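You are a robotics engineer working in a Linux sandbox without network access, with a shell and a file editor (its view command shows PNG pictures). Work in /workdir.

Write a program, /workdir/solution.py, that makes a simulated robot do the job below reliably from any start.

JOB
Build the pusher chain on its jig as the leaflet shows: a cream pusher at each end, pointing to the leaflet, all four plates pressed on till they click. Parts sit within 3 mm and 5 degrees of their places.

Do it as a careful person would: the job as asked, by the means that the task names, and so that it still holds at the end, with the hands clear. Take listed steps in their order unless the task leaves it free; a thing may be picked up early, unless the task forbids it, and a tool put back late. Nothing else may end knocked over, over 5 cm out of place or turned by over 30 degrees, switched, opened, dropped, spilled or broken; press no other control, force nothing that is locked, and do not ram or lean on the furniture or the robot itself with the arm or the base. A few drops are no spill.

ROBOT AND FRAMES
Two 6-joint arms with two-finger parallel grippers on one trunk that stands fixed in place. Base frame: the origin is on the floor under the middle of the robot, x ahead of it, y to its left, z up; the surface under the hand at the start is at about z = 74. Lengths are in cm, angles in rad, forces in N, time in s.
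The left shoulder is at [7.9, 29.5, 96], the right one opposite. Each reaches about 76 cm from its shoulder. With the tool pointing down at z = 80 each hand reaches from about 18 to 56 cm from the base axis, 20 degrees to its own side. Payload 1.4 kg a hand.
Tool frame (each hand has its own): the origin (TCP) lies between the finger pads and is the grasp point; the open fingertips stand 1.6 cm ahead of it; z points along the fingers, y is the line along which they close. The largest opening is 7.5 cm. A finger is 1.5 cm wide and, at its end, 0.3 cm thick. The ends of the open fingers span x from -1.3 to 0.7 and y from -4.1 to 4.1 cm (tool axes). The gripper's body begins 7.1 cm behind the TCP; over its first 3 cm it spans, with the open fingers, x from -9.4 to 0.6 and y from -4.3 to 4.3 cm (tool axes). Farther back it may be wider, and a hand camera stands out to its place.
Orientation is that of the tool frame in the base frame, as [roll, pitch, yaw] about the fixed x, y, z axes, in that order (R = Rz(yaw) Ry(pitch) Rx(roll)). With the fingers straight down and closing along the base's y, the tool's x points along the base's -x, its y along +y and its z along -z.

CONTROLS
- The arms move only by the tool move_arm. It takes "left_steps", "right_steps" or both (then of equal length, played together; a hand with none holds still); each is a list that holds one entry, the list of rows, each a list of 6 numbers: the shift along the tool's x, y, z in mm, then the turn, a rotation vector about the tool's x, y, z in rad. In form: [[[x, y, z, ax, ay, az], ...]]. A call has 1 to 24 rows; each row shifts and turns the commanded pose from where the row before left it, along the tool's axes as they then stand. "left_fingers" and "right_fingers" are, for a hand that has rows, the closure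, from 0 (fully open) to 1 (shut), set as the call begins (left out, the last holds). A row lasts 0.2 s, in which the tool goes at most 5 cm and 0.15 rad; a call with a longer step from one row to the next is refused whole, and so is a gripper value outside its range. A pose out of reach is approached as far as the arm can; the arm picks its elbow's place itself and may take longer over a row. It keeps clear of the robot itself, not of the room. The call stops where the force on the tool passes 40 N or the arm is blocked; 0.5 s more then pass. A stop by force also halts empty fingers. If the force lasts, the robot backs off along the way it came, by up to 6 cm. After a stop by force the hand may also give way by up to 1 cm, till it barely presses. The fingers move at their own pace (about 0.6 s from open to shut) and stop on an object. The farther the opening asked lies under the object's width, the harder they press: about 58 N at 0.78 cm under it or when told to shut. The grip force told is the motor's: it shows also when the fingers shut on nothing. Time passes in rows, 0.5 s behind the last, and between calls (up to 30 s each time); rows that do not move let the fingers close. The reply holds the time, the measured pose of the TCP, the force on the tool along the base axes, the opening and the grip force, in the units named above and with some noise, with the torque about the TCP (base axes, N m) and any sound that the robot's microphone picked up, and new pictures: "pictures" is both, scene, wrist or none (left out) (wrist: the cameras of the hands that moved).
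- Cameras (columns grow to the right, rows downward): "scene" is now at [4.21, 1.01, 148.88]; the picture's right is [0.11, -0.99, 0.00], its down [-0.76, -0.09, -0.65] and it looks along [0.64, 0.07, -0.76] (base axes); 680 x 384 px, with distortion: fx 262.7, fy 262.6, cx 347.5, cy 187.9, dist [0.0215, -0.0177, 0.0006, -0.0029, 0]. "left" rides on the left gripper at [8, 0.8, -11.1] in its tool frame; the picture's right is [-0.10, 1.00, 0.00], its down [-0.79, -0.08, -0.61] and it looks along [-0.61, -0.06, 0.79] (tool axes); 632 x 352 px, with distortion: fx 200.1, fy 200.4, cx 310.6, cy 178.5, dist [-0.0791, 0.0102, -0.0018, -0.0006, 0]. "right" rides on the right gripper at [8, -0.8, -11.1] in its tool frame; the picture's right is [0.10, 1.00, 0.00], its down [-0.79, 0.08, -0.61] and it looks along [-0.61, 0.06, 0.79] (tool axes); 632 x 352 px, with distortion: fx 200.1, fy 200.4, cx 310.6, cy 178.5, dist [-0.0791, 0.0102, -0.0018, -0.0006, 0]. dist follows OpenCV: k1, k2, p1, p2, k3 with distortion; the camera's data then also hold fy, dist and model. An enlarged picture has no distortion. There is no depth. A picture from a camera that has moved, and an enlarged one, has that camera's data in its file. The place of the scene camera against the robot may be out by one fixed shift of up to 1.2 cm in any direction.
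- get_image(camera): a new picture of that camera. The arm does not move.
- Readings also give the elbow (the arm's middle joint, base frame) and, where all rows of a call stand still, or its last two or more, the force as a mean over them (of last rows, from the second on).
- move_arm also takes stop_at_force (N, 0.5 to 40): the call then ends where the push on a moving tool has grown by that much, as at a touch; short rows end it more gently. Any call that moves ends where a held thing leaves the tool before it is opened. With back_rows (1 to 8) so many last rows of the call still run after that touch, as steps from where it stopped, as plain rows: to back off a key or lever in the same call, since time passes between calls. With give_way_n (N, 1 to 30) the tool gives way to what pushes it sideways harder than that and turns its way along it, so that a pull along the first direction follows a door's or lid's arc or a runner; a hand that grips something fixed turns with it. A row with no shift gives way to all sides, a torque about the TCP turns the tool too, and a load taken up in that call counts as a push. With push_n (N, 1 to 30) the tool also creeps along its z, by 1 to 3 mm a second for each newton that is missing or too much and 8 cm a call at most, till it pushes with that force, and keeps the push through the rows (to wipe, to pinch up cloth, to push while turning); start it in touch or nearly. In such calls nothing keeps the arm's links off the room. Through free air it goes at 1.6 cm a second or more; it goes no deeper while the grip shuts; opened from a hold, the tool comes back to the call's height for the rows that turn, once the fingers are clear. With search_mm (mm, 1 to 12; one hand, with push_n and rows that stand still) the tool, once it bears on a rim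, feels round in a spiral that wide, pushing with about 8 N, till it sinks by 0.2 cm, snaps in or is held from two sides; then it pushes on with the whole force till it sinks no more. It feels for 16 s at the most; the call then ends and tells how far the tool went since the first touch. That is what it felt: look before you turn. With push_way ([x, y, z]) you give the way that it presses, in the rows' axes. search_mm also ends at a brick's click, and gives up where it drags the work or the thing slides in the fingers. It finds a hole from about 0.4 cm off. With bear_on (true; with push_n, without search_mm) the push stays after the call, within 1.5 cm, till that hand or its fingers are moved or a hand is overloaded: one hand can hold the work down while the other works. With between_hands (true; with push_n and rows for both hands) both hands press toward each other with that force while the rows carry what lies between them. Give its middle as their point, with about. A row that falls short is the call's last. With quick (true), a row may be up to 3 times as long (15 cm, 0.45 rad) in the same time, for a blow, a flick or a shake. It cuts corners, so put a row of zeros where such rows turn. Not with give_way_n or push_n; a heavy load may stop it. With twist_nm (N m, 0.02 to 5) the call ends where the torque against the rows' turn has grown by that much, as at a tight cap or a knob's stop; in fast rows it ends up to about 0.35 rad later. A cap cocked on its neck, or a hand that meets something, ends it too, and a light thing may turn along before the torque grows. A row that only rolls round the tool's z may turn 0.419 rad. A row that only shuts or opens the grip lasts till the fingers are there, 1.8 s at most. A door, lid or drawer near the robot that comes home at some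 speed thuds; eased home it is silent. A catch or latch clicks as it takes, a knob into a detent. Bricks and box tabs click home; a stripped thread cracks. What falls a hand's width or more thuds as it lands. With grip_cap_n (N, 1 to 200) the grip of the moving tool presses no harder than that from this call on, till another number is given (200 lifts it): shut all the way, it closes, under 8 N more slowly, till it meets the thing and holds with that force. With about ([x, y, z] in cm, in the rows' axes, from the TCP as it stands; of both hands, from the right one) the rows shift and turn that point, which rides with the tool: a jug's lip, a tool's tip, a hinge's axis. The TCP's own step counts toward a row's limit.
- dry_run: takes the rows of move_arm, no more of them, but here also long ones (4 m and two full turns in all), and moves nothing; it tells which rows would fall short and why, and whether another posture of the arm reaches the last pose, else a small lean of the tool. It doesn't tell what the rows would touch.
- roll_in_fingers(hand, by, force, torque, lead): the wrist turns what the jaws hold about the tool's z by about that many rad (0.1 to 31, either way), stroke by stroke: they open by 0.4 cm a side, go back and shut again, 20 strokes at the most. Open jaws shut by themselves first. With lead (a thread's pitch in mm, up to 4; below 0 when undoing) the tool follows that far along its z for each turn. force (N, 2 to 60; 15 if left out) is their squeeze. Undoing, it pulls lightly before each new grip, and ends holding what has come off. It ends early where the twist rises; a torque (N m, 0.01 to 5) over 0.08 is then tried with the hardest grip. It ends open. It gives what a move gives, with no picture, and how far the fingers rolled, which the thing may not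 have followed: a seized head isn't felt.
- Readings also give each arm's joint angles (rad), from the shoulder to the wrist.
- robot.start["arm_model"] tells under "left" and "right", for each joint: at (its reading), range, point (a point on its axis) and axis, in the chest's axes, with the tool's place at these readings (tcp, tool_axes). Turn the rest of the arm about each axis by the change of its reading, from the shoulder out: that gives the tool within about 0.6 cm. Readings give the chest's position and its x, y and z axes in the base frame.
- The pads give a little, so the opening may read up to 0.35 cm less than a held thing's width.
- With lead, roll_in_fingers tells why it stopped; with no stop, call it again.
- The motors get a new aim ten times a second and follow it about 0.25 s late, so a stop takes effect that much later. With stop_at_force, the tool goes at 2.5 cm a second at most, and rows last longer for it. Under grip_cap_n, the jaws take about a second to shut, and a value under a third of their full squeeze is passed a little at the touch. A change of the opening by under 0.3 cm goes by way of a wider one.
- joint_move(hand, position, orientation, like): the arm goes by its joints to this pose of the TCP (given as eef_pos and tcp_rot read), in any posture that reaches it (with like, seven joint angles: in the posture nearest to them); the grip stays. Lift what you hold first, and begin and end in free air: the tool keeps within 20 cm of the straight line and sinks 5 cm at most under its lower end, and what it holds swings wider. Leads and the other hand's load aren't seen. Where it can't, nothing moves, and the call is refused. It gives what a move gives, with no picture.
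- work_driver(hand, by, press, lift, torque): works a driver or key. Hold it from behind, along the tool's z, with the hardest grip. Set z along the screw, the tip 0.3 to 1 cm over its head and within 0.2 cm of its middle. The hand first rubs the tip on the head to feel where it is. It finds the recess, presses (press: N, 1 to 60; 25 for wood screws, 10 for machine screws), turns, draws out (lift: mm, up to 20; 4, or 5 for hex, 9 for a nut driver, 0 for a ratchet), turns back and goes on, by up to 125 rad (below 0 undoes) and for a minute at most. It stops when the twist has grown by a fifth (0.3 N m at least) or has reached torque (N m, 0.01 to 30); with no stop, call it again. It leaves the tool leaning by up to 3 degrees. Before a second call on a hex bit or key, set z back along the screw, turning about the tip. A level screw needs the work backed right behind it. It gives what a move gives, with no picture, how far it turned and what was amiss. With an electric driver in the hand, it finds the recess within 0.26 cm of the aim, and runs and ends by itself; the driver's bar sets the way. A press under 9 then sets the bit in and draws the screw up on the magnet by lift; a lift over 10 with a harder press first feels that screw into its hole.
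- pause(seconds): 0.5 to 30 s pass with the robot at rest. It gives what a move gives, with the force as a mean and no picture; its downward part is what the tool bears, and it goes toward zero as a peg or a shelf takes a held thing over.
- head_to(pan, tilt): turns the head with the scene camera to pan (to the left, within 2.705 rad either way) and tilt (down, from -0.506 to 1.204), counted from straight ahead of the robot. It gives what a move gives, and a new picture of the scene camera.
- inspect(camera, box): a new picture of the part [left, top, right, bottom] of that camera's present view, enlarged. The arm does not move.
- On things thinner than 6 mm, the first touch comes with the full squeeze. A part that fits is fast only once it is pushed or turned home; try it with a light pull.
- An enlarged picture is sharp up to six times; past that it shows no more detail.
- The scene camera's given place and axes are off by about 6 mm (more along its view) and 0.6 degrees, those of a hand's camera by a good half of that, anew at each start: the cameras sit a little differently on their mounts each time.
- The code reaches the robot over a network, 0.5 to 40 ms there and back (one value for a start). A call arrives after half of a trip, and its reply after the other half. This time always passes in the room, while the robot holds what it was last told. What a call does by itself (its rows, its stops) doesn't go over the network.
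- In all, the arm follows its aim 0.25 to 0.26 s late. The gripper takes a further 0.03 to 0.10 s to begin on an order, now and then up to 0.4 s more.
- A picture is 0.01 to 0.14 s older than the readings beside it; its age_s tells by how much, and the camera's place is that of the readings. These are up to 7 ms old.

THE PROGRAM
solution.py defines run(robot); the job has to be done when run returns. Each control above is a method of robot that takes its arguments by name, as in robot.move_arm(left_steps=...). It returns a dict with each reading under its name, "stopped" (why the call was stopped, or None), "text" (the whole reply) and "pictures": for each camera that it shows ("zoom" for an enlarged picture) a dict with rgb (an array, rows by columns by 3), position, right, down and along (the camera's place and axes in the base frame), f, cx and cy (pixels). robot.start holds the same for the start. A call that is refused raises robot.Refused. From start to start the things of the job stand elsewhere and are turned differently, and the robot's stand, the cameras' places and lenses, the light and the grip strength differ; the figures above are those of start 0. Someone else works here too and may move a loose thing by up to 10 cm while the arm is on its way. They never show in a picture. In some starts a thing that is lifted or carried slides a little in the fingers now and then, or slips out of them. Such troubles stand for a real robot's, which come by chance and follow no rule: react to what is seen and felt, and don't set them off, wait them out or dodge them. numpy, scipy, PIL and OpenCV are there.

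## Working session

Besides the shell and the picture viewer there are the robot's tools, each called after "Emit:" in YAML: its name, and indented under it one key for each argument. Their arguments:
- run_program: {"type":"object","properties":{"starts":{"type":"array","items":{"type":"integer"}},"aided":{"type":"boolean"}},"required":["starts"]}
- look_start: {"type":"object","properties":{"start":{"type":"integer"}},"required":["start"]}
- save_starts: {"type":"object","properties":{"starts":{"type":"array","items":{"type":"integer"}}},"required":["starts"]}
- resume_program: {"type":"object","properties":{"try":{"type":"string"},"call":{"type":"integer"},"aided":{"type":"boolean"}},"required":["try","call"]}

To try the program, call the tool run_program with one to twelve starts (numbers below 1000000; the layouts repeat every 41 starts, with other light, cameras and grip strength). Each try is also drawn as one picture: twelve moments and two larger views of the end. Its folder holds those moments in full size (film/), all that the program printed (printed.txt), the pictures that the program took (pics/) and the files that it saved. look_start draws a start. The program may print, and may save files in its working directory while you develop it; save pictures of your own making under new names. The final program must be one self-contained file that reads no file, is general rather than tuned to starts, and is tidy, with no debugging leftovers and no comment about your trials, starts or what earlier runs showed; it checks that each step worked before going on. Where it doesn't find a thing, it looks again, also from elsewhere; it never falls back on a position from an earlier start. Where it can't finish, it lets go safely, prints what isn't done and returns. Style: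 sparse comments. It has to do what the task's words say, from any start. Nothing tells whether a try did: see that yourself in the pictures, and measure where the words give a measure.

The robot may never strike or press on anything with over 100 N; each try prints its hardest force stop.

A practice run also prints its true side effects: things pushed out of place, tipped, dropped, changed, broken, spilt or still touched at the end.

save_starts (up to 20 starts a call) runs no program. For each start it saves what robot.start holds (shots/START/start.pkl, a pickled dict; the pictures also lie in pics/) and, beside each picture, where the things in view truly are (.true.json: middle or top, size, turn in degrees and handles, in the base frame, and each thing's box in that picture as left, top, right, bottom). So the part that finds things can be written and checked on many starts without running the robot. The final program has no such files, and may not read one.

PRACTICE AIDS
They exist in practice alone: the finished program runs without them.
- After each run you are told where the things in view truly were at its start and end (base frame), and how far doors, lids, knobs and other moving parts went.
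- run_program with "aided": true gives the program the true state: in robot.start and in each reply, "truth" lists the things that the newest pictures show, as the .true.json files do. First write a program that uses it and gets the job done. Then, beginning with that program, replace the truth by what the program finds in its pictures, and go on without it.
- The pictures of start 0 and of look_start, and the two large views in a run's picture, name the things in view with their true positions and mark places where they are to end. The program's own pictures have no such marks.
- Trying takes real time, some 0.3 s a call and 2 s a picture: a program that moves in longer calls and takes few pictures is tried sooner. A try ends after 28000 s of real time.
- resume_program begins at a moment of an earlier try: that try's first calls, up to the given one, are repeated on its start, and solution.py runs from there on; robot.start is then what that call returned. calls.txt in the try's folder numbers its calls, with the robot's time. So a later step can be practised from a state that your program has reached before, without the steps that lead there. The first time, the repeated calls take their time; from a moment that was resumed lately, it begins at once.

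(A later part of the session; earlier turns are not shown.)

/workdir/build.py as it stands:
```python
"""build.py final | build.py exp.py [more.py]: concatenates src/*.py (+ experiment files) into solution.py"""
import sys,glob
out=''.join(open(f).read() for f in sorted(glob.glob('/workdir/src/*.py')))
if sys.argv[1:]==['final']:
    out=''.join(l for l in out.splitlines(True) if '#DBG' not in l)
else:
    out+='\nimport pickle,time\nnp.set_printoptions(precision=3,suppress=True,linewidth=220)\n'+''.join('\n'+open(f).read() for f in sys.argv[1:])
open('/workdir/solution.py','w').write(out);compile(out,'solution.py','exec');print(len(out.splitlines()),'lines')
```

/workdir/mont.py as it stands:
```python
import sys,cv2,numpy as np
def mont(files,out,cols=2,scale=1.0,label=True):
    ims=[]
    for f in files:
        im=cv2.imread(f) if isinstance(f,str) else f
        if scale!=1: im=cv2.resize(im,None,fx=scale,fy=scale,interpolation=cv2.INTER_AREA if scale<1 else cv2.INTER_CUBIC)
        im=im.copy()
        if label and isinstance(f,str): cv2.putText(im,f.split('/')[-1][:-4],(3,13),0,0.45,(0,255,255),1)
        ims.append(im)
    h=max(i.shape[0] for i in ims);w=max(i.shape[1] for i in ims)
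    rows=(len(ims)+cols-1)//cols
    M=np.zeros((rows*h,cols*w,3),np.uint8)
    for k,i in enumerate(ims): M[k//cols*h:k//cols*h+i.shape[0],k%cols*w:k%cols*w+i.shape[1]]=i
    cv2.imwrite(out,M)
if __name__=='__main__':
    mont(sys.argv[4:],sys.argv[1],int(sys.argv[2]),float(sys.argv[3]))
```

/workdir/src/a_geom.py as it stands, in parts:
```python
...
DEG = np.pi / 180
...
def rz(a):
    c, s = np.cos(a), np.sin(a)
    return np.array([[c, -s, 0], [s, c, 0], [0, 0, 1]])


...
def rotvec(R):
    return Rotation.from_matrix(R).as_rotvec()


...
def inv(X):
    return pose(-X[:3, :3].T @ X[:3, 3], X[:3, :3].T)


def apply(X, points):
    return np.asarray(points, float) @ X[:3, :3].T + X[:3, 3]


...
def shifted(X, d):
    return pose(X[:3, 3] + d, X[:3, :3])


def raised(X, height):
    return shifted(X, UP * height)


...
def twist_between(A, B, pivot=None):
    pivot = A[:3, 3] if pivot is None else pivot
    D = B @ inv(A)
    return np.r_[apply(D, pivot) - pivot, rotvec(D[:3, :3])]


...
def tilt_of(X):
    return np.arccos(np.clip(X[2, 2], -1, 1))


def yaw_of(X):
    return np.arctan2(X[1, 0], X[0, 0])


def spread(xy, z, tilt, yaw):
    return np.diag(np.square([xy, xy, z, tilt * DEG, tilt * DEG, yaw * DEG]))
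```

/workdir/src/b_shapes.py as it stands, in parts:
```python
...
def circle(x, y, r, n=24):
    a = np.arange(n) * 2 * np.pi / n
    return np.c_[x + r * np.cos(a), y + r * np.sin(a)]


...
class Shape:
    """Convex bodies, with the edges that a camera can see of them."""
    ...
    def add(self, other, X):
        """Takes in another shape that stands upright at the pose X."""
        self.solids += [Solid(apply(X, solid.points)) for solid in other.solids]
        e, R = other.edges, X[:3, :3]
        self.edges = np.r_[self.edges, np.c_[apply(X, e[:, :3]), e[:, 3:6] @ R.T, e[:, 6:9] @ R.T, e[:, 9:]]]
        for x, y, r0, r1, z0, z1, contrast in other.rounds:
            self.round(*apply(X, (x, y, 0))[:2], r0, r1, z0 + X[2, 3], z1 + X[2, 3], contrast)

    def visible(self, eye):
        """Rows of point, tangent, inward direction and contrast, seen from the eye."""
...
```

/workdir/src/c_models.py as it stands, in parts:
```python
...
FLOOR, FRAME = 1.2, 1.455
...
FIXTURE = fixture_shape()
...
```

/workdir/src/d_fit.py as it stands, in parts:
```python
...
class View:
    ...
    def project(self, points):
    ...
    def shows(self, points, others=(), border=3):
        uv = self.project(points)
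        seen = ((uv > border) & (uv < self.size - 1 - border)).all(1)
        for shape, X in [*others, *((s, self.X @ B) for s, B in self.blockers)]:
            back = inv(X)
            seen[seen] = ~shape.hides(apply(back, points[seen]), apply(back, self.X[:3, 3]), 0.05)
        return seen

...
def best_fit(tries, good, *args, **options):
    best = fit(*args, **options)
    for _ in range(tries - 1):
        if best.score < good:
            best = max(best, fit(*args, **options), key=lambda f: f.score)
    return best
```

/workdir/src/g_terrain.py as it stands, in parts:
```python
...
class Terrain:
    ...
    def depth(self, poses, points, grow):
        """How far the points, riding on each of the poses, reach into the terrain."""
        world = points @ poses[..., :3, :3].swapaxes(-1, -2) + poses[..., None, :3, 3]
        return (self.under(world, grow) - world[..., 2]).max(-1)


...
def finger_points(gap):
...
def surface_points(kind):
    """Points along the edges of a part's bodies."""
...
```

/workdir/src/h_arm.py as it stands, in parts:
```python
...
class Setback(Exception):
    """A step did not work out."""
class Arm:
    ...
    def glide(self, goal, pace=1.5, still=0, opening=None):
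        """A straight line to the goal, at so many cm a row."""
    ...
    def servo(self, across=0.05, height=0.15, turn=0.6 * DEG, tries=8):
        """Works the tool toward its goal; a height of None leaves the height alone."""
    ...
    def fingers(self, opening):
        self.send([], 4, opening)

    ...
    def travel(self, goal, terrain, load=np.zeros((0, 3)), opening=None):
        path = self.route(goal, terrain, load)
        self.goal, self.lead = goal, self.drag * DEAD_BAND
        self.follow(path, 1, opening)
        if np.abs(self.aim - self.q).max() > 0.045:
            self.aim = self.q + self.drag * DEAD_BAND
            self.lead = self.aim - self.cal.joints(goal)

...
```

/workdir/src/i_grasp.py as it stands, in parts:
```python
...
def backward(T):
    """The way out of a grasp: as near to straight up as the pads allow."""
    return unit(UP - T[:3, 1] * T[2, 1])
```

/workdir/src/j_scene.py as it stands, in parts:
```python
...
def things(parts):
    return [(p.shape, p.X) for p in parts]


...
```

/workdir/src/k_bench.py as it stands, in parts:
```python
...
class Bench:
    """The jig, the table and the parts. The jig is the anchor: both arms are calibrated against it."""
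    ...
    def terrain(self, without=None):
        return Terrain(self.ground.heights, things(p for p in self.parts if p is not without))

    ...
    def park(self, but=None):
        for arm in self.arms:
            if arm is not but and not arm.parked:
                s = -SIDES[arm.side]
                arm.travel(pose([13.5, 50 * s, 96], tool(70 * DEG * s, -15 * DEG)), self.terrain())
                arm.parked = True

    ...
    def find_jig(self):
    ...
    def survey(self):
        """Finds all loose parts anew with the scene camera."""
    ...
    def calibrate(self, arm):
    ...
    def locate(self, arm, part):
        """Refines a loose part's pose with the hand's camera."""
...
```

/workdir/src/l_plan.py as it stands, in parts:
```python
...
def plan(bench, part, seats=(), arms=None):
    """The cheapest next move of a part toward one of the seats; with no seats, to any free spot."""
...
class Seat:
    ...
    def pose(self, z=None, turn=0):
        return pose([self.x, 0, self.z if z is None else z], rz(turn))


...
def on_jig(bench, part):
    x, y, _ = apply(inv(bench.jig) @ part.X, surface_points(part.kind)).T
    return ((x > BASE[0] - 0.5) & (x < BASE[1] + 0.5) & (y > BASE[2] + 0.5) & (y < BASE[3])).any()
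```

```bash
cd /workdir; cat > src/m_work.py <<'EOF'


# ---------------------------------------------------------------- picking and placing

class Lost(Setback):
    """A part is not where it was thought to be."""


class Grip:
    """A part in a hand; H is its pose in the tool's frame."""

    def __init__(self, arm, part, move):
        self.arm, self.part, self.width, self.H = arm, part, move.width, inv(move.G)
        self.slack = np.diag(np.square([0.25, 0.05, 0.2, 2 * DEG, 5 * DEG, (6 if move.width < 1 else 2) * DEG]))

    @property
    def X(self):
        return self.arm.T @ self.H

    def tool_for(self, X):
        return X @ inv(self.H)

    def measure(self, view):
        if not self.width - 0.5 < self.arm.gap < self.width + 0.25:
            raise Lost(f"the {self.part.kind} is not between the fingers")
        found = best_fit(3, 0.7, self.part.shape, self.X, [view], self.turned_slack(), pivot=self.arm.T[:3, 3], rounds=3)
        log(f"in hand {found.score:.2f} share {found.share:.2f} gap {self.arm.gap} d {twist_between(self.H, inv(self.arm.T) @ found.X, np.zeros(3)) * [10, 10, 10, 57, 57, 57]}", view, [(self.part.shape, found.X)])  #DBG
        if found.score > 0.4:
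            self.H = inv(self.arm.T) @ found.X
        return found.score > 0.4

    def turned_slack(self):
        R = np.kron(np.eye(2), self.arm.T[:3, :3])
        return R @ self.slack @ R.T

    def look(self):
        return self.arm.look(apply(self.X, MIDDLE[self.part.kind]), 7)

    def carry(self, X, terrain):
        self.arm.travel(self.tool_for(X), terrain, apply(self.H, surface_points(self.part.kind)))

    def let_go(self, X):
        self.arm.fingers(self.width + SLACK)
        self.part.X, self.part.cov = X, spread(0.25, 0.2, 2, 3)
        self.arm.glide(shifted(self.arm.goal, backward(self.arm.goal) * 4))


def approach(bench, part, seats):
    """Brings a hand over the part, and plans anew until the move suits what the hand's camera sees."""
    move = plan(bench, part, seats)
    for _ in range(3):
        if move.cost == np.inf:
            break
        arm, T = move.arm, part.X @ move.G
        bench.park(but=arm)
        arm.travel(shifted(T, backward(T) * 4.5), bench.terrain(), opening=move.width + SLACK)
        if not bench.locate(arm, part):
            raise Lost(f"a {part.kind} is not where it was seen")
        for other in bench.parts:
            if other is not part and not other.seat and np.linalg.norm(other.middle - part.middle) < 7.5:
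                bench.locate(arm, other)
        before, move = move, plan(bench, part, seats)
        if move.arm is arm and np.allclose(move.G, before.G):
            return move
    if move.cost == np.inf:
        raise Setback(f"no hand can get at a {part.kind}")
    T = part.X @ move.G
    bench.park(but=move.arm)
    move.arm.travel(shifted(T, backward(T) * 4.5), bench.terrain(), opening=move.width + SLACK)
    return move


def pick(bench, part, move):
    arm, back = move.arm, backward(part.X @ move.G)
    arm.glide(shifted(part.X @ move.G, back * 4))
    arm.servo(0.15, 0.4)
    arm.glide(shifted(part.X @ move.G, back * 1.8))
    arm.servo(0.1, 0.3)
    if not bench.locate(arm, part):
        raise Lost(f"a {part.kind} is not where it was seen")
    T = part.X @ move.G
    arm.glide(shifted(T, back * 0.7), 0.5)
    arm.servo(0.08, 0.2)
    touches = bench.terrain(part).depth(T, finger_points(move.width + SLACK), -0.1) > -0.05
    arm.glide(raised(T, -0.2) if touches else T, 0.4)
    arm.servo(0.08, None if touches else 0.08, tries=4)
    arm.fingers(0)
    log(f"shut gap {arm.gap} for {move.width} touches {touches} miss {twist_between(T, arm.T) * [10, 10, 10, 57, 57, 57]} F {arm.force}")  #DBG
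    grip = Grip(arm, part, move)
    arm.glide(shifted(T, back * 2.5), 0.6, 1)
    if not grip.measure(grip.look()):
        raise Lost(f"the {part.kind} does not sit in the fingers as it should")
    return grip


def set_down(bench, grip, X):
    arm = grip.arm
    grip.carry(raised(X, 2.0), bench.terrain(grip.part))
    arm.servo(0.2, 0.4)
    grip.measure(grip.look())
    arm.glide(grip.tool_for(raised(X, 0.5)), 0.5)
    arm.servo(0.15, 0.2)
    arm.glide(grip.tool_for(raised(X, -0.3)), 0.3, 1)
    grip.let_go(X)


def site_shape(bench):
    shape = Shape(0.15)
    shape.add(FIXTURE, np.eye(4))
    for part in bench.parts:
        if part.seat:
            shape.add(part.shape, part.seat.pose())
    return shape


def sight_jig(bench, view, shape, jig, seat, others, slack):
    """The jig's pose as this arm sees it near the seat."""
    pivot = apply(jig, (seat.x, 0, FLOOR + 1))
    found = best_fit(3, 0.6, shape, jig, [view], slack, others, pivot)
    log(f"jig {found.score:.2f} n {found.count} d {twist_between(jig, found.X, pivot) * [10, 10, 10, 57, 57, 57]}", view, [(shape, found.X)], others)  #DBG
    if found.score < 0.4:
        raise Setback("the hand's camera does not make out the jig")
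    return found.X


def line_up(bench, grip, seat, turn):
    """Holds the part just over its seat, and returns the jig's pose as the arm sees it there."""
    arm, part, jig, shape = grip.arm, grip.part, bench.jig, site_shape(bench)
    loose = things(p for p in bench.parts if p is not part and not p.seat)
    grip.carry(jig @ seat.pose(seat.entry + 2.2, turn), bench.terrain(part))
    for height, slack in ((2.2, spread(0.3, 0.3, 0.3, 0.5)), (0.6, spread(0.1, 0.1, 0.2, 0.3))):
        arm.glide(grip.tool_for(jig @ seat.pose(seat.entry + height, turn)), 0.6)
        arm.servo(0.1, 0.2)
        view = arm.look(apply(jig, (seat.x, 0, seat.entry)), 9)
        if not grip.measure(view):
            raise Setback(f"the {part.kind} does not sit in the fingers as it should")
        jig = sight_jig(bench, view, shape, jig, seat, loose + [(part.shape, grip.X)], slack)
    return jig
EOF
cat > xlib.py <<'EOF'
import os
LOGN=[0];TRUTH={}
def draw(view,items,others=()):
    im=view.rgb[:,:,::-1].copy()
    for shape,X in items:
        rows=shape.visible(apply(inv(X),view.X[:3,3]));P=apply(X,rows[:,:3]);P=P[view.shows(P,others)]
        for u in view.project(P): cv2.circle(im,tuple(np.rint(u*8).astype(int)),6,(0,0,255),-1,cv2.LINE_AA,3)
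    return im
def log(msg,view=None,items=(),others=()):
    if view is not None:
        LOGN[0]+=1;msg=f'[{LOGN[0]}] '+msg;cv2.imwrite(f'v{LOGN[0]:03d}.jpg',draw(view,items,others))
    open('log.txt','a').write(msg+'\n')
def print(*a,**k):
    log(' '.join(str(x) for x in a))
def report_parts(b):
    for p in b.parts:
        if not p.seat: log(f'  part {p.kind} {p.X[:3,3]} tilt {tilt_of(p.X)/DEG:.0f} score {p.score:.2f}')
np.set_printoptions(precision=2)
def prepare(robot):
    b=Bench(robot);b.find_jig();log(f'jig {b.jig[:3,3]} {yaw_of(b.jig)/DEG}');b.survey()
    for a in b.arms:b.calibrate(a)
    return b
def state(grip,jig,seat,turn,tag):
    D=inv(jig@seat.pose(None,0))@grip.X@pose(R=rz(turn));a=grip.arm
    log(f'  {tag}: at {D[:3,3]*10} rot {rotvec(D[:3,:3])/DEG} F {a.force} gap {a.gap} {[l for l in a.heard.splitlines() if "ound" in l or "lick" in l]}')
EOF
cat > e6.py <<'EOF'
def clear(b):
    for k in range(6):
        c=[p for p in b.parts if not p.seat and on_jig(b,p)]
        if not c:break
        p=min(c,key=lambda p:plan(b,p).cost)
        try:
            m=approach(b,p,());g=pick(b,p,m);set_down(b,g,m.X)
        except Setback as e:
            log(f'SETBACK {e}');recover(b)
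def recover(b):
    for a in b.arms:
        if not a.parked:a.fingers(a.gap+1);a.glide(raised(a.goal,4))
    b.survey()
def fill(b,seat):
    T=[b.jig@seat.pose(seat.release,t) for t in seat.turns];p=None
    for k in range(6):
        try:
            if p is None:p=min((p for p in b.parts if p.kind==seat.kind and not p.seat),key=lambda p:plan(b,p,T).cost)
            m=approach(b,p,T);log(f'== {seat.kind} {seat.x} {m.arm.side} w{m.width} pitch {np.arccos(min(1,-(m.X@m.G)[2,2]))/DEG:.0f} final {m.final} cost {m.cost:.1f}')
            g=pick(b,p,m)
            if not m.final:set_down(b,g,m.X);continue
            turn=0 if (inv(b.jig)@m.X)[0,0]>0 else np.pi
            jig=line_up(b,g,seat,turn);a=g.arm
            a.glide(g.tool_for(jig@seat.pose(seat.entry+.25,turn)),.3);a.servo(.03,.1);state(g,jig,seat,turn,'over')
            for z in [*np.linspace(seat.entry,seat.release,2+int((seat.entry-seat.release)/.6)),seat.release-.5,seat.release-1.2]:
                a.glide(g.tool_for(jig@seat.pose(z,turn)),.3,2);state(g,jig,seat,turn,f'z {z-seat.z:.2f}')
            v=a.look(apply(jig,(seat.x,0,seat.z)),7);g.measure(v)
            a.glide(g.tool_for(jig@seat.pose(seat.release-.2,turn)),.3,2)
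            g.let_go(b.jig@seat.pose(None,turn));b.locate(a,p);D=inv(jig@seat.pose())@p.X@pose(R=rz(turn));log(f'  result {D[:3,3]*10} {rotvec(D[:3,:3])/DEG}')
            p.seat=seat;p.X=b.jig@seat.pose();return
        except Setback as e:
            log(f'SETBACK {e}');recover(b);p=None
def run(robot):
    b=prepare(robot);clear(b)
    for seat in PIN_SEATS+INNER_SEATS[:2]: fill(b,seat)
    b.park()
EOF
python build.py xlib.py e6.py
```

```text
1569 lines
```

Emit:
run_program:
  starts: [1,4]
  aided: true

```text
start 1: the program crashed; ended at 60 s after 36 calls; force stops 0; side effects: none; picture: runs/012_start1/film.png
truly, at the start (base frame, cm): pin link middle [30.5, 27.5, 75.4], turned -104.0 degrees; inner link middle [51.0, -34.7, 74.9], turned -44.0 degrees; pin link middle [55.3, 29.2, 75.4], turned 170.0 degrees; inner link middle [45.4, -25.3, 74.9], turned 156.0 degrees; pin link middle [34.3, 43.2, 75.4], turned 80.0 degrees; inner link middle [47.7, -19.2, 74.9], turned 28.0 degrees; pin link middle [46.4, 43.0, 75.4], turned 45.0 degrees; inner link middle [39.1, -13.6, 74.9], turned -66.0 degrees; pusher plate middle [31.5, 8.9, 75.3], turned 91.0 degrees; plain plate middle [29.4, 14.2, 75.3], turned 178.0 degrees; plain plate middle [31.1, -18.1, 74.2], turned 75.0 degrees; pusher plate middle [33.6, 0.2, 76.1], turned 18.0 degrees
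truly, at the end (base frame, cm): pin link middle [30.5, 27.5, 75.4], turned -104.0 degrees; inner link middle [51.0, -34.7, 74.9], turned -44.0 degrees; pin link middle [55.3, 29.2, 75.4], turned 170.0 degrees; inner link middle [45.4, -25.3, 74.9], turned 156.0 degrees; inner link middle [47.7, -19.2, 74.9], turned 28.0 degrees; pin link middle [46.4, 43.0, 75.4], turned 45.0 degrees; inner link middle [39.1, -13.6, 74.9], turned -66.0 degrees; pusher plate middle [31.5, 8.9, 75.3], turned 91.0 degrees; plain plate middle [29.4, 14.2, 75.3], turned 178.0 degrees; plain plate middle [31.1, -18.1, 74.2], turned 75.0 degrees; pusher plate middle [33.6, 0.2, 76.1], turned 18.0 degrees
Traceback (most recent call last):
  File "solution.py", line 1567, in run
    b=prepare(robot);clear(b)
  File "solution.py", line 1528, in prepare
    for a in b.arms:b.calibrate(a)
                    ~~~~~~~~~~~^^^
  File "solution.py", line 1248, in calibrate
    raise Setback(f"the {arm.side} hand's camera does not make out the jig")
<run_path>.Setback: the left hand's camera does not make out the jig

start 4: the program ran to its end; ended at 607 s after 405 calls; force stops 0; side effects: none; picture: runs/012_start4/film.png
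truly, at the start (base frame, cm): pin link middle [48.3, 23.0, 75.4], turned -57.0 degrees; inner link middle [42.8, -29.4, 74.9], turned 149.0 degrees; pin link middle [27.7, 30.2, 75.4], turned -40.0 degrees; inner link middle [26.2, -14.0, 74.9], turned 5.0 degrees; pin link middle [41.0, 29.6, 75.4], turned -179.0 degrees; inner link middle [46.8, -44.2, 74.9], turned -147.0 degrees; pin link middle [36.0, 14.3, 75.4], turned -146.0 degrees; inner link middle [49.6, -35.6, 74.9], turned 81.0 degrees; pusher plate middle [34.9, -0.5, 75.6], turned -166.0 degrees; plain plate middle [25.3, 12.2, 74.2], turned -99.0 degrees; plain plate middle [34.4, -17.0, 75.3], turned 141.0 degrees; pusher plate middle [27.5, -12.5, 76.1], turned -172.0 degrees
truly, at the end (base frame, cm): pin link middle [47.5, -6.8, 76.6], turned -90.0 degrees; inner link middle [47.5, 3.9, 76.4], turned -89.0 degrees; pin link middle [47.5, 0.3, 76.6], turned -89.0 degrees; inner link middle [26.2, -14.0, 74.9], turned 5.0 degrees; pin link middle [47.5, -14.0, 76.6], turned 90.0 degrees; inner link middle [46.8, -44.2, 74.9], turned -147.0 degrees; pin link middle [47.5, 7.5, 76.6], turned -90.0 degrees; inner link middle [47.5, -3.3, 76.4], turned -91.0 degrees; pusher plate middle [34.9, -0.5, 75.6], turned -166.0 degrees; plain plate middle [25.3, 12.2, 74.2], turned -99.0 degrees; plain plate middle [34.4, -17.0, 75.3], turned 141.0 degrees; pusher plate middle [27.5, -12.5, 76.1], turned -172.0 degrees
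```

```bash
cd /workdir; git add -A src *.md build.py dev.py xlib.py >/dev/null 2>&1; git commit -qm "pipeline draft" ; ls runs/012_start1 | head -20; grep -v part runs/012_start1/log.txt | cut -c1-200; echo; grep -v "  part" runs/012_start4/log.txt | head -75 | cut -c1-200
```

```text
calls.txt
film
film.png
log.txt
pics
printed.txt
solution.py
jig [47.48  6.2  74.  ] -90.33834801932856
   pusher plate [0.94 0.89] next 0.46
   inner link [0.89 0.86 0.83 0.83] next 0.16
   pin link [0.8  0.71 0.71 0.7 ] next 0.38
   plain plate [1.   0.88] next 0.49

learn left 0.84 123 [ 0.4   0.29 -0.39 -0.   -0.01 -0.  ] 2.5653884912402556
learn left 0.87 134 [-0.06 -0.    0.07 -0.   -0.01 -0.  ] 2.4084156471868985
learn left 0.85 123 [ 0.02  0.01 -0.03 -0.   -0.01 -0.  ] 0.9985318550064793
learn left 0.89 402 [-0.13  0.11 -0.14  0.02 -0.02 -0.06] 1.5686331705290288
t: 44.4
left_eef_pos: [10.95, 19.96, 88.08]
left_tcp_rot: [2.927, 0.414, 2.902]
left_wrist_force: [0.9, -0.5, 0.5]
left_moment: [-0.03, 0.01, -0.03]
left_finger_gap: 2.22
left_grip_force: 0.1
left_joint angles: [1.44, -0.506, 0.0, 2.597, 1.114, 2.03, 1.262]
left_elbow: [4.6, 40.71, 119.09]
left hand out of reach, approached as far as the arm can: row 24 (row 24: the arm would meet the robot's body; short by 0.4 cm and 0.017 rad)
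right_eef_pos: [13.4, -49.97, 95.91]
right_tcp_rot: [-3.128, 0.265, 1.918]
right_wrist_force: [1.4, -0.5, 0.7]
right_moment: [0.04, 0.01, 0.0]
right_finger_gap: 7.51
right_grip_force: 0.0
right_joint angles: [-1.206, -0.307, 0.0, 2.154, 1.03, 1.588, 0.017]
right_elbow: [3.91, -24.4, 121.18]
left joints allow a turn about the tool's z of: [0.0, 0.0]
chest position: [0.0, -0.01, 96.02]
chest axes: [[1.0, 0.0, 0.0], [0.0, 1.0, 0.0], [0.0, 0.0, 1.0]]
head pan, tilt: [0.0, 1.052]
t: 45.4
left_eef_pos: [10.9, 20.07, 88.04]
left_tcp_rot: [2.927, 0.415, 2.906]
left_wrist_force: [0.6, -1.8, 1.6]
left_moment: [0.0, 0.04, -0.02]
left_finger_gap: 2.22
left_grip_force: 0.1
left_joint angles: [1.445, -0.508, 0.0, 2.601, 1.115, 2.032, 1.271]
left_elbow: [4.6, 40.82, 119.09]
left hand out of reach, approached as far as the arm can: row 2 (row 2: the arm would meet the robot's body; short by 0.4 cm and 0.035 rad)
right_eef_pos: [13.39, -49.97, 95.91]
right_tcp_rot: [-3.128, 0.265, 1.918]
right_wrist_force: [0.8, 0.1, 0.1]
right_moment: [-0.02, -0.01, -0.02]
right_finger_gap: 7.51
right_grip_force: 0.0
right_joint angles: [-1.206, -0.307, 0.0, 2.154, 1.03, 1.588, 0.017]
right_elbow: [3.91, -24.4, 121.18]
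left joints allow a turn about the tool's z of: [0.0, 0.0]
chest position: [0.0, -0.01, 96.02]
chest axes: [[1.0, 0.0, 0.0], [0.0, 1.0, 0.0], [0.0, 0.0, 1.0]]
head pan, tilt: [0.0, 1.052]
t: 46.3
left_eef_pos: [10.9, 20.09, 88.03]
left_tcp_rot: [2.927, 0.415, 2.908]
left_wrist_force: [-0.1, -0.8, 0.7]
left_moment: [-0.02, 0.02, 0.0]
left_finger_gap: 2.22
left_grip_force: 0.0
left_joint angles: [1.445, -0.508, 0.0, 2.601, 1.117, 2.03, 1.271]
left_elbow: [4.6, 40.82, 119.09]
left hand out of reach, approached as far as the arm can: row 2 (row 2: the arm would meet the robot's body; short by 1.3 cm and 0.035 rad)
right_eef_pos: [13.39, -49.97, 95.91]
right_tcp_rot: [-3.128, 0.265, 1.918]
right_wrist_force: [0.3, -0.8, 0.8]
right_moment: [-0.01, 0.01, -0.03]
right_finger_gap: 7.51
right_grip_force: 0.0
right_joint angles: [-1.206, -0.307, 0.0, 2.154, 1.03, 1.588, 0.017]
right_elbow: [3.91, -24.4, 121.18]
left joints allow a turn about the tool's z of: [0.0, 0.0]
chest position: [0.0, -0.01, 96.02]
chest axes: [[1.0, 0.0, 0.0], [0.0, 1.0, 0.0], [0.0, 0.0, 1.0]]
head pan, tilt: [0.0, 1.052]
t: 47.3
left_eef_pos: [10.9, 20.1, 88.03]
left_tcp_rot: [2.927, 0.415, 2.908]
left_wrist_force: [0.0, -1.2, 1.3]
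left_moment: [0.0, 0.04, 0.02]
left_finger_gap: 2.22
left_grip_force: 0.0
left_joint angles: [1.445, -0.508, 0.0, 2.601, 1.117, 2.03, 1.271]
left_elbow: [4.6, 40.82, 119.09]
left hand out of reach, approached as far as the arm can: row 2 (row 2: the arm would meet the robot's body; short by 0.4 cm and 0.035 rad)
right_eef_pos: [13.39, -49.97, 95.91]
right_tcp_rot: [-3.128, 0.265, 1.918]
right_wrist_force: [0.7, 0.0, 0.9]
right_moment: [-0.01, 0.03, 0.0]
right_finger_gap: 7.51
right_grip_force: 0.1
right_joint angles: [-1.206, -0.307, 0.0, 2.154, 1.03, 1.588, 0.017]
right_elbow: [3.91, -24.4, 121.18]
left joints allow a turn about the tool's z of: [0.0, 0.0]
chest position: [0.0, -0.01, 96.02]
chest axes: [[1.0, 0.0, 0.0], [0.0, 1.0, 0.0], [0.0, 0.0, 1.0]]
head pan, tilt: [0.0, 1.052]
t: 49.7
left_eef_pos: [10.9, 20.11, 88.03]
left_tcp_rot: [2.925, 0.415, 2.906]
left_wrist_force: [0.5, -0.3, -0.2]
left_moment: [-0.02, 0.06, 0.0]
left_finger_gap: 2.22
left_grip_force: 0.1
left_joint angles: [1.445, -0.508, 0.0, 2.601, 1.117, 2.032, 1.271]
left_elbow: [4.6, 40.82, 119.09]
left hand out of reach, approached as far as the arm can: row 9 (row 9: the arm would meet the robot's body; short by 0.3 cm and 0.017 rad)
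right_eef_pos: [13.39, -49.97, 95.9]
right_tcp_rot: [-3.128, 0.265, 1.918]
right_wrist_force: [0.3, -0.4, -0.5]
right_moment: [0.0, -0.01, -0.04]
right_finger_gap: 7.51
right_grip_force: 0.1
right_joint angles: [-1.206, -0.307, 0.0, 2.154, 1.03, 1.588, 0.017]
right_elbow: [3.91, -24.4, 121.18]
left joints allow a turn about the tool's z of: [0.0, 0.0]
chest position: [0.0, -0.01, 96.02]
chest axes: [[1.0, 0.0, 0.0], [0.0, 1.0, 0.0], [0.0, 0.0, 1.0]]
head pan, tilt: [0.0, 1.052]
t: 50.6
left_eef_pos: [10.9, 20.11, 88.02]
left_tcp_rot: [2.925, 0.415, 2.906]
left_wrist_force: [-0.6, 0.2, 0.8]
left_moment: [0.04, 0.02, 0.01]
left_finger_gap: 2.22
left_grip_force: 0.1
left_joint angles: [1.445, -0.508, 0.0, 2.601, 1.117, 2.032, 1.271]
left_elbow: [4.6, 40.82, 119.09]
left hand out of reach, approached as far as the arm can: row 2 (row 2: the arm would meet the robot's body; short by 1.5 cm and 0.087 rad)
right_eef_pos: [13.39, -49.96, 95.9]
right_tcp_rot: [-3.128, 0.265, 1.918]
right_wrist_force: [1.4, -0.3, 0.3]
right_moment: [0.02, 0.03, -0.06]
right_finger_gap: 7.51
right_grip_force: 0.1
right_joint angles: [-1.206, -0.307, 0.0, 2.154, 1.03, 1.588, 0.017]
right_elbow: [3.91, -24.4, 121.18]
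left joints allow a turn about the tool's z of: [0.0, 0.0]
chest position: [0.0, -0.01, 96.02]
chest axes: [[1.0, 0.0, 0.0], [0.0, 1.0, 0.0], [0.0, 0.0, 1.0]]
head pan, tilt: [0.0, 1.052]
t: 51.5
left_eef_pos: [10.9, 20.11, 88.02]
left_tcp_rot: [2.925, 0.415, 2.906]
left_wrist_force: [0.4, -1.5, 0.2]
left_moment: [-0.02, 0.04, -0.02]
left_finger_gap: 2.22
left_grip_force: 0.2
left_joint angles: [1.445, -0.508, 0.0, 2.602, 1.117, 2.032, 1.272]
left_elbow: [4.6, 40.82, 119.09]
left hand out of reach, approached as far as the arm can: row 2 (row 2: the arm would meet the robot's body; short by 1.0 cm and 0.052 rad)
right_eef_pos: [13.39, -49.96, 95.9]
right_tcp_rot: [-3.128, 0.265, 1.918]
right_wrist_force: [1.4, 0.4, 0.7]
right_moment: [0.03, 0.03, -0.06]
right_finger_gap: 7.51
right_grip_force: 0.1
right_joint angles: [-1.206, -0.307, 0.0, 2.154, 1.03, 1.588, 0.017]
right_elbow: [3.91, -24.4, 121.18]
left joints allow a turn about the tool's z of: [0.0, 0.0]
chest position: [0.0, -0.01, 96.02]
chest axes: [[1.0, 0.0, 0.0], [0.0, 1.0, 0.0], [0.0, 0.0, 1.0]]
head pan, tilt: [0.0, 1.052]
t: 52.7
left_eef_pos: [10.9, 20.21, 88.01]
left_tcp_rot: [2.923, 0.414, 2.914]
left_wrist_force: [-0.3, -0.4, 0.2]
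left_moment: [0.02, 0.04, 0.03]
left_finger_gap: 2.22
left_grip_force: 0.0
left_joint angles: [1.442, -0.508, 0.0, 2.602, 1.122, 2.032, 1.278]
left_elbow: [4.59, 40.7, 119.09]
left hand out of reach, approached as far as the arm can: row 3 (row 3: the arm would meet the robot's body; short by 0.3 cm and 0.035 rad)
right_eef_pos: [13.39, -49.96, 95.9]
right_tcp_rot: [-3.128, 0.265, 1.918]
right_wrist_force: [0.4, -1.1, 0.3]
right_moment: [0.02, 0.03, 0.0]
right_finger_gap: 7.51
right_grip_force: 0.1
right_joint angles: [-1.206, -0.307, 0.0, 2.154, 1.03, 1.588, 0.017]
right_elbow: [3.91, -24.4, 121.18]
left joints allow a turn about the tool's z of: [0.0, 0.0]
chest position: [0.0, -0.01, 96.02]
chest axes: [[1.0, 0.0, 0.0], [0.0, 1.0, 0.0], [0.0, 0.0, 1.0]]
head pan, tilt: [0.0, 1.052]
t: 53.7
left_eef_pos: [10.98, 20.28, 87.99]
left_tcp_rot: [2.914, 0.41, 2.899]
left_wrist_force: [-0.6, 0.7, 0.4]
left_moment: [0.03, 0.01, -0.02]
left_finger_gap: 2.22
left_grip_force: 0.1
left_joint angles: [1.436, -0.503, 0.0, 2.601, 1.119, 2.03, 1.258]
left_elbow: [4.59, 40.6, 119.1]
left hand out of reach, approached as far as the arm can: row 2 (row 2: the arm would meet the robot's body; short by 0.5 cm and 0.035 rad)
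right_eef_pos: [13.38, -49.96, 95.9]
right_tcp_rot: [-3.128, 0.265, 1.918]
right_wrist_force: [0.5, -0.9, 0.1]
right_moment: [0.03, 0.01, -0.03]
right_finger_gap: 7.51
right_grip_force: 0.1
right_joint angles: [-1.206, -0.307, 0.0, 2.154, 1.03, 1.588, 0.017]
right_elbow: [3.91, -24.4, 121.18]
left joints allow a turn about the tool's z of: [0.0, 0.0]
chest position: [0.0, -0.01, 96.02]
chest axes: [[1.0, 0.0, 0.0], [0.0, 1.0, 0.0], [0.0, 0.0, 1.0]]
head pan, tilt: [0.0, 1.052]
t: 54.7
left_eef_pos: [10.98, 20.27, 87.94]
left_tcp_rot: [2.909, 0.409, 2.897]
left_wrist_force: [-0.3, 1.2, 0.4]
left_moment: [0.04, -0.01, 0.02]
left_finger_gap: 2.22
left_grip_force: 0.2
left_joint angles: [1.436, -0.497, 0.0, 2.601, 1.115, 2.03, 1.258]
left_elbow: [4.59, 40.51, 119.21]
left hand out of reach, approached as far as the arm can: row 2 (row 2: the arm would meet the robot's body; short by 0.7 cm and 0.087 rad)
right_eef_pos: [13.38, -49.96, 95.9]
right_tcp_rot: [-3.128, 0.265, 1.918]
right_wrist_force: [0.3, -0.3, 1.0]
right_moment: [0.0, 0.05, -0.05]
right_finger_gap: 7.51
right_grip_force: 0.1
right_joint angles: [-1.206, -0.307, 0.0, 2.154, 1.03, 1.588, 0.017]
right_elbow: [3.91, -24.4, 121.18]
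left joints allow a turn about the tool's z of: [0.0, 0.0]
chest position: [0.0, -0.01, 96.02]
chest axes: [[1.0, 0.0, 0.0], [0.0, 1.0, 0.0], [0.0, 0.0, 1.0]]
head pan, tilt: [0.0, 1.052]
t: 55.6
left_eef_pos: [10.96, 20.26, 87.95]
left_tcp_rot: [2.906, 0.407, 2.887]
left_wrist_force: [0.4, 1.4, 0.2]
left_moment: [-0.02, 0.03, 0.0]
left_finger_gap: 2.22
left_grip_force: 0.0
left_joint angles: [1.44, -0.496, 0.0, 2.601, 1.115, 2.03, 1.251]
left_elbow: [4.61, 40.41, 119.21]
left hand out of reach, approached as far as the arm can: row 2 (row 2: the arm would meet the robot's body; short by 1.5 cm and 0.087 rad)
right_eef_pos: [13.38, -49.96, 95.9]
right_tcp_rot: [-3.128, 0.265, 1.918]
right_wrist_force: [1.0, -0.9, 1.1]
right_moment: [0.0, 0.0, -0.03]
right_finger_gap: 7.51
right_grip_force: 0.1
right_joint angles: [-1.206, -0.307, 0.0, 2.154, 1.03, 1.588, 0.017]
right_elbow: [3.91, -24.4, 121.18]
left joints allow a turn about the tool's z of: [0.0, 0.0]
chest position: [0.0, -0.01, 96.02]
chest axes: [[1.0, 0.0, 0.0], [0.0, 1.0, 0.0], [0.0, 0.0, 1.0]]
head pan, tilt: [0.0, 1.052]
t: 56.5
left_eef_pos: [10.99, 20.25, 87.94]
left_tcp_rot: [2.906, 0.407, 2.889]
left_wrist_force: [-0.7, 1.4, 0.5]
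left_moment: [0.02, 0.01, 0.0]
left_finger_gap: 2.22
left_grip_force: 0.0
left_joint angles: [1.436, -0.494, 0.0, 2.601, 1.115, 2.03, 1.25]
left_elbow: [4.61, 40.41, 119.21]
left hand out of reach, approached as far as the arm can: row 2 (row 2: the arm would meet the robot's body; short by 1.2 cm and 0.017 rad)
right_eef_pos: [13.38, -49.96, 95.89]
right_tcp_rot: [-3.128, 0.265, 1.918]
right_wrist_force: [0.5, -0.8, -0.4]
right_moment: [0.01, -0.03, -0.02]
right_finger_gap: 7.51
right_grip_force: 0.1
right_joint angles: [-1.206, -0.307, 0.0, 2.154, 1.03, 1.588, 0.017]
right_elbow: [3.91, -24.4, 121.18]
left joints allow a turn about the tool's z of: [0.0, 0.0]
chest position: [0.0, -0.01, 96.02]
chest axes: [[1.0, 0.0, 0.0], [0.0, 1.0, 0.0], [0.0, 0.0, 1.0]]
head pan, tilt: [0.0, 1.052]
t: 60.1
left_eef_pos: [13.76, 21.38, 88.09]
left_tcp_rot: [2.969, 0.145, 2.786]
left_wrist_force: [-0.6, -1.6, -0.2]
left_moment: [0.02, -0.04, 0.04]
left_finger_gap: 2.22
left_grip_force: 0.2
left_joint angles: [0.948, -0.45, 0.0, 2.56, 1.009, 1.794, 0.602]
left_elbow: [0.49, 37.7, 119.8]
left hand out of reach, approached as far as the arm can: row 15 (row 15: the arm would meet the robot's body; short by 0.4 cm and 0.035 rad)
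right_eef_pos: [13.38, -49.96, 95.89]
right_tcp_rot: [-3.128, 0.265, 1.918]
right_wrist_force: [-0.2, -1.0, 0.4]
right_moment: [0.0, 0.01, -0.01]
right_finger_gap: 7.51
right_grip_force: 0.1
right_joint angles: [-1.206, -0.307, 0.0, 2.154, 1.028, 1.588, 0.017]
right_elbow: [3.91, -24.4, 121.18]
left joints allow a turn about the tool's z of: [0.0, -1.222]
chest position: [0.0, -0.01, 96.02]
chest axes: [[1.0, 0.0, 0.0], [0.0, 1.0, 0.0], [0.0, 0.0, 1.0]]
head pan, tilt: [0.0, 1.052]

jig [49.14 -3.23 74.  ] -90.2334222582428
   pusher plate [0.91 0.9 ] next 0.48
   inner link [0.84 0.79 0.78 0.66] next 0.22
   pin link [0.81 0.72 0.7  0.65] next 0.41
   plain plate [1.   0.96] next 0.68

learn left 0.87 123 [ 0.38  0.26 -0.4  -0.   -0.01  0.01] 2.4373439717317735
learn left 0.89 133 [-0.03  0.    0.03  0.   -0.01  0.01] 1.1515769378003256
learn left 0.88 123 [ 0.01  0.   -0.01  0.   -0.01  0.01] 0.6161811822424118
learn left 0.9 202 [-1.38 -0.71  0.21  0.01 -0.03 -0.02] 2.632554536950332
t: 46.0
left_eef_pos: [19.65, 9.62, 82.55]
left_tcp_rot: [3.034, 0.375, 2.709]
left_wrist_force: [2.3, -2.8, -1.1]
left_moment: [0.01, 0.04, -0.02]
left_finger_gap: 2.24
left_grip_force: 0.1
left_joint angles: [1.087, 0.014, 0.0, 2.466, 0.424, 1.883, 0.639]
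left_elbow: [7.09, 27.91, 122.4]
left hand out of reach, approached as far as the arm can: row 17 (row 17: the arm would meet the robot's body; short by 0.4 cm and 0.017 rad)
right_eef_pos: [13.44, -49.99, 95.98]
right_tcp_rot: [-3.128, 0.269, 1.922]
right_wrist_force: [0.8, -0.3, 0.6]
right_moment: [0.04, 0.01, -0.02]
right_finger_gap: 7.51
right_grip_force: 0.0
right_joint angles: [-1.203, -0.309, 0.0, 2.154, 1.028, 1.59, 0.017]
right_elbow: [3.81, -24.39, 121.09]
left joints allow a turn about the tool's z of: [0.0, -0.698]
chest position: [-0.0, -0.0, 96.0]
chest axes: [[1.0, 0.0, 0.0], [0.0, 1.0, 0.0], [0.0, 0.0, 1.0]]
head pan, tilt: [0.0, 1.051]
learn left 0.65 199 [-0.14 -0.02 -0.28  0.    0.01  0.  ] 1.132100463669915
learn left 0.91 351 [-0.22 -0.13  0.06 -0.01 -0.    0.  ] 2.2682393183125664
learn left 0.33 192 [-0.19  0.26 -0.28  0.   -0.    0.  ] 1.3455164948743046
learn left 0.93 327 [ 0.07 -0.09  0.16 -0.   -0.    0.  ] 1.7465499377810143
learn left 0.86 349 [-0.11  0.12 -0.07 -0.   -0.   -0.  ] 2.7287253084674536
t: 115.7
left_eef_pos: [20.06, 20.12, 88.04]
left_tcp_rot: [2.934, 0.246, 2.019]
left_wrist_force: [2.4, -0.3, 0.8]
left_moment: [0.01, 0.0, -0.02]
left_finger_gap: 2.24
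left_grip_force: 0.0
left_joint angles: [0.808, -0.48, 0.0, 2.592, 0.733, 1.693, -0.307]
left_elbow: [-1.02, 37.41, 119.4]
left hand out of reach, approached as far as the arm can: row 4 (row 4: the arm would meet the robot's body; short by 1.1 cm and 0.035 rad)
right_eef_pos: [13.4, -49.95, 95.95]
right_tcp_rot: [-3.128, 0.269, 1.922]
right_wrist_force: [0.2, 0.1, 0.2]
right_moment: [0.02, 0.0, 0.0]
right_finger_gap: 7.51
right_grip_force: 0.1
right_joint angles: [-1.204, -0.311, 0.0, 2.155, 1.028, 1.59, 0.016]
right_elbow: [3.81, -24.32, 121.09]
left joints allow a turn about the tool's z of: [1.92, 0.0]
chest position: [-0.0, -0.0, 96.0]
chest axes: [[1.0, 0.0, 0.0], [0.0, 1.0, 0.0], [0.0, 0.0, 1.0]]
head pan, tilt: [0.0, 1.051]
learn left 0.82 255 [ 0.11  0.04  0.05  0.   -0.   -0.  ] 1.2564300701613833
learn left 0.85 277 [ 0.2  -0.16  0.26 -0.   -0.   -0.  ] 3.733367101695588
learn left 0.96 261 [-0.08  0.09 -0.08  0.   -0.   -0.  ] 2.2791009832480906
learn right 0.79 121 [-0.16 -0.03 -0.11  0.   -0.01 -0.01] 1.3682475347351155
learn right 0.87 134 [-0.07  0.01  0.09  0.   -0.01 -0.  ] 3.10524351720547
learn right 0.83 124 [ 0.01 -0.   -0.    0.   -0.01 -0.  ] 0.5745439134913342
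learn right 0.86 306 [-1.31  1.12  0.58  0.06 -0.02 -0.03] 5.313708561801471
learn right 0.77 155 [ 0.2  -0.07  0.63 -0.01 -0.02  0.  ] 3.7309338207619573
learn right 0.7 262 [-0.22 -0.08  0.01  0.    0.    0.  ] 1.4721880546287351
t: 175.4
left_eef_pos: [10.63, 50.55, 96.06]
left_tcp_rot: [3.088, 0.289, -1.938]
left_wrist_force: [-0.2, 0.5, -0.1]
left_moment: [0.0, 0.01, 0.04]
left_finger_gap: 2.24
left_grip_force: 0.1bash: git: command not found
```

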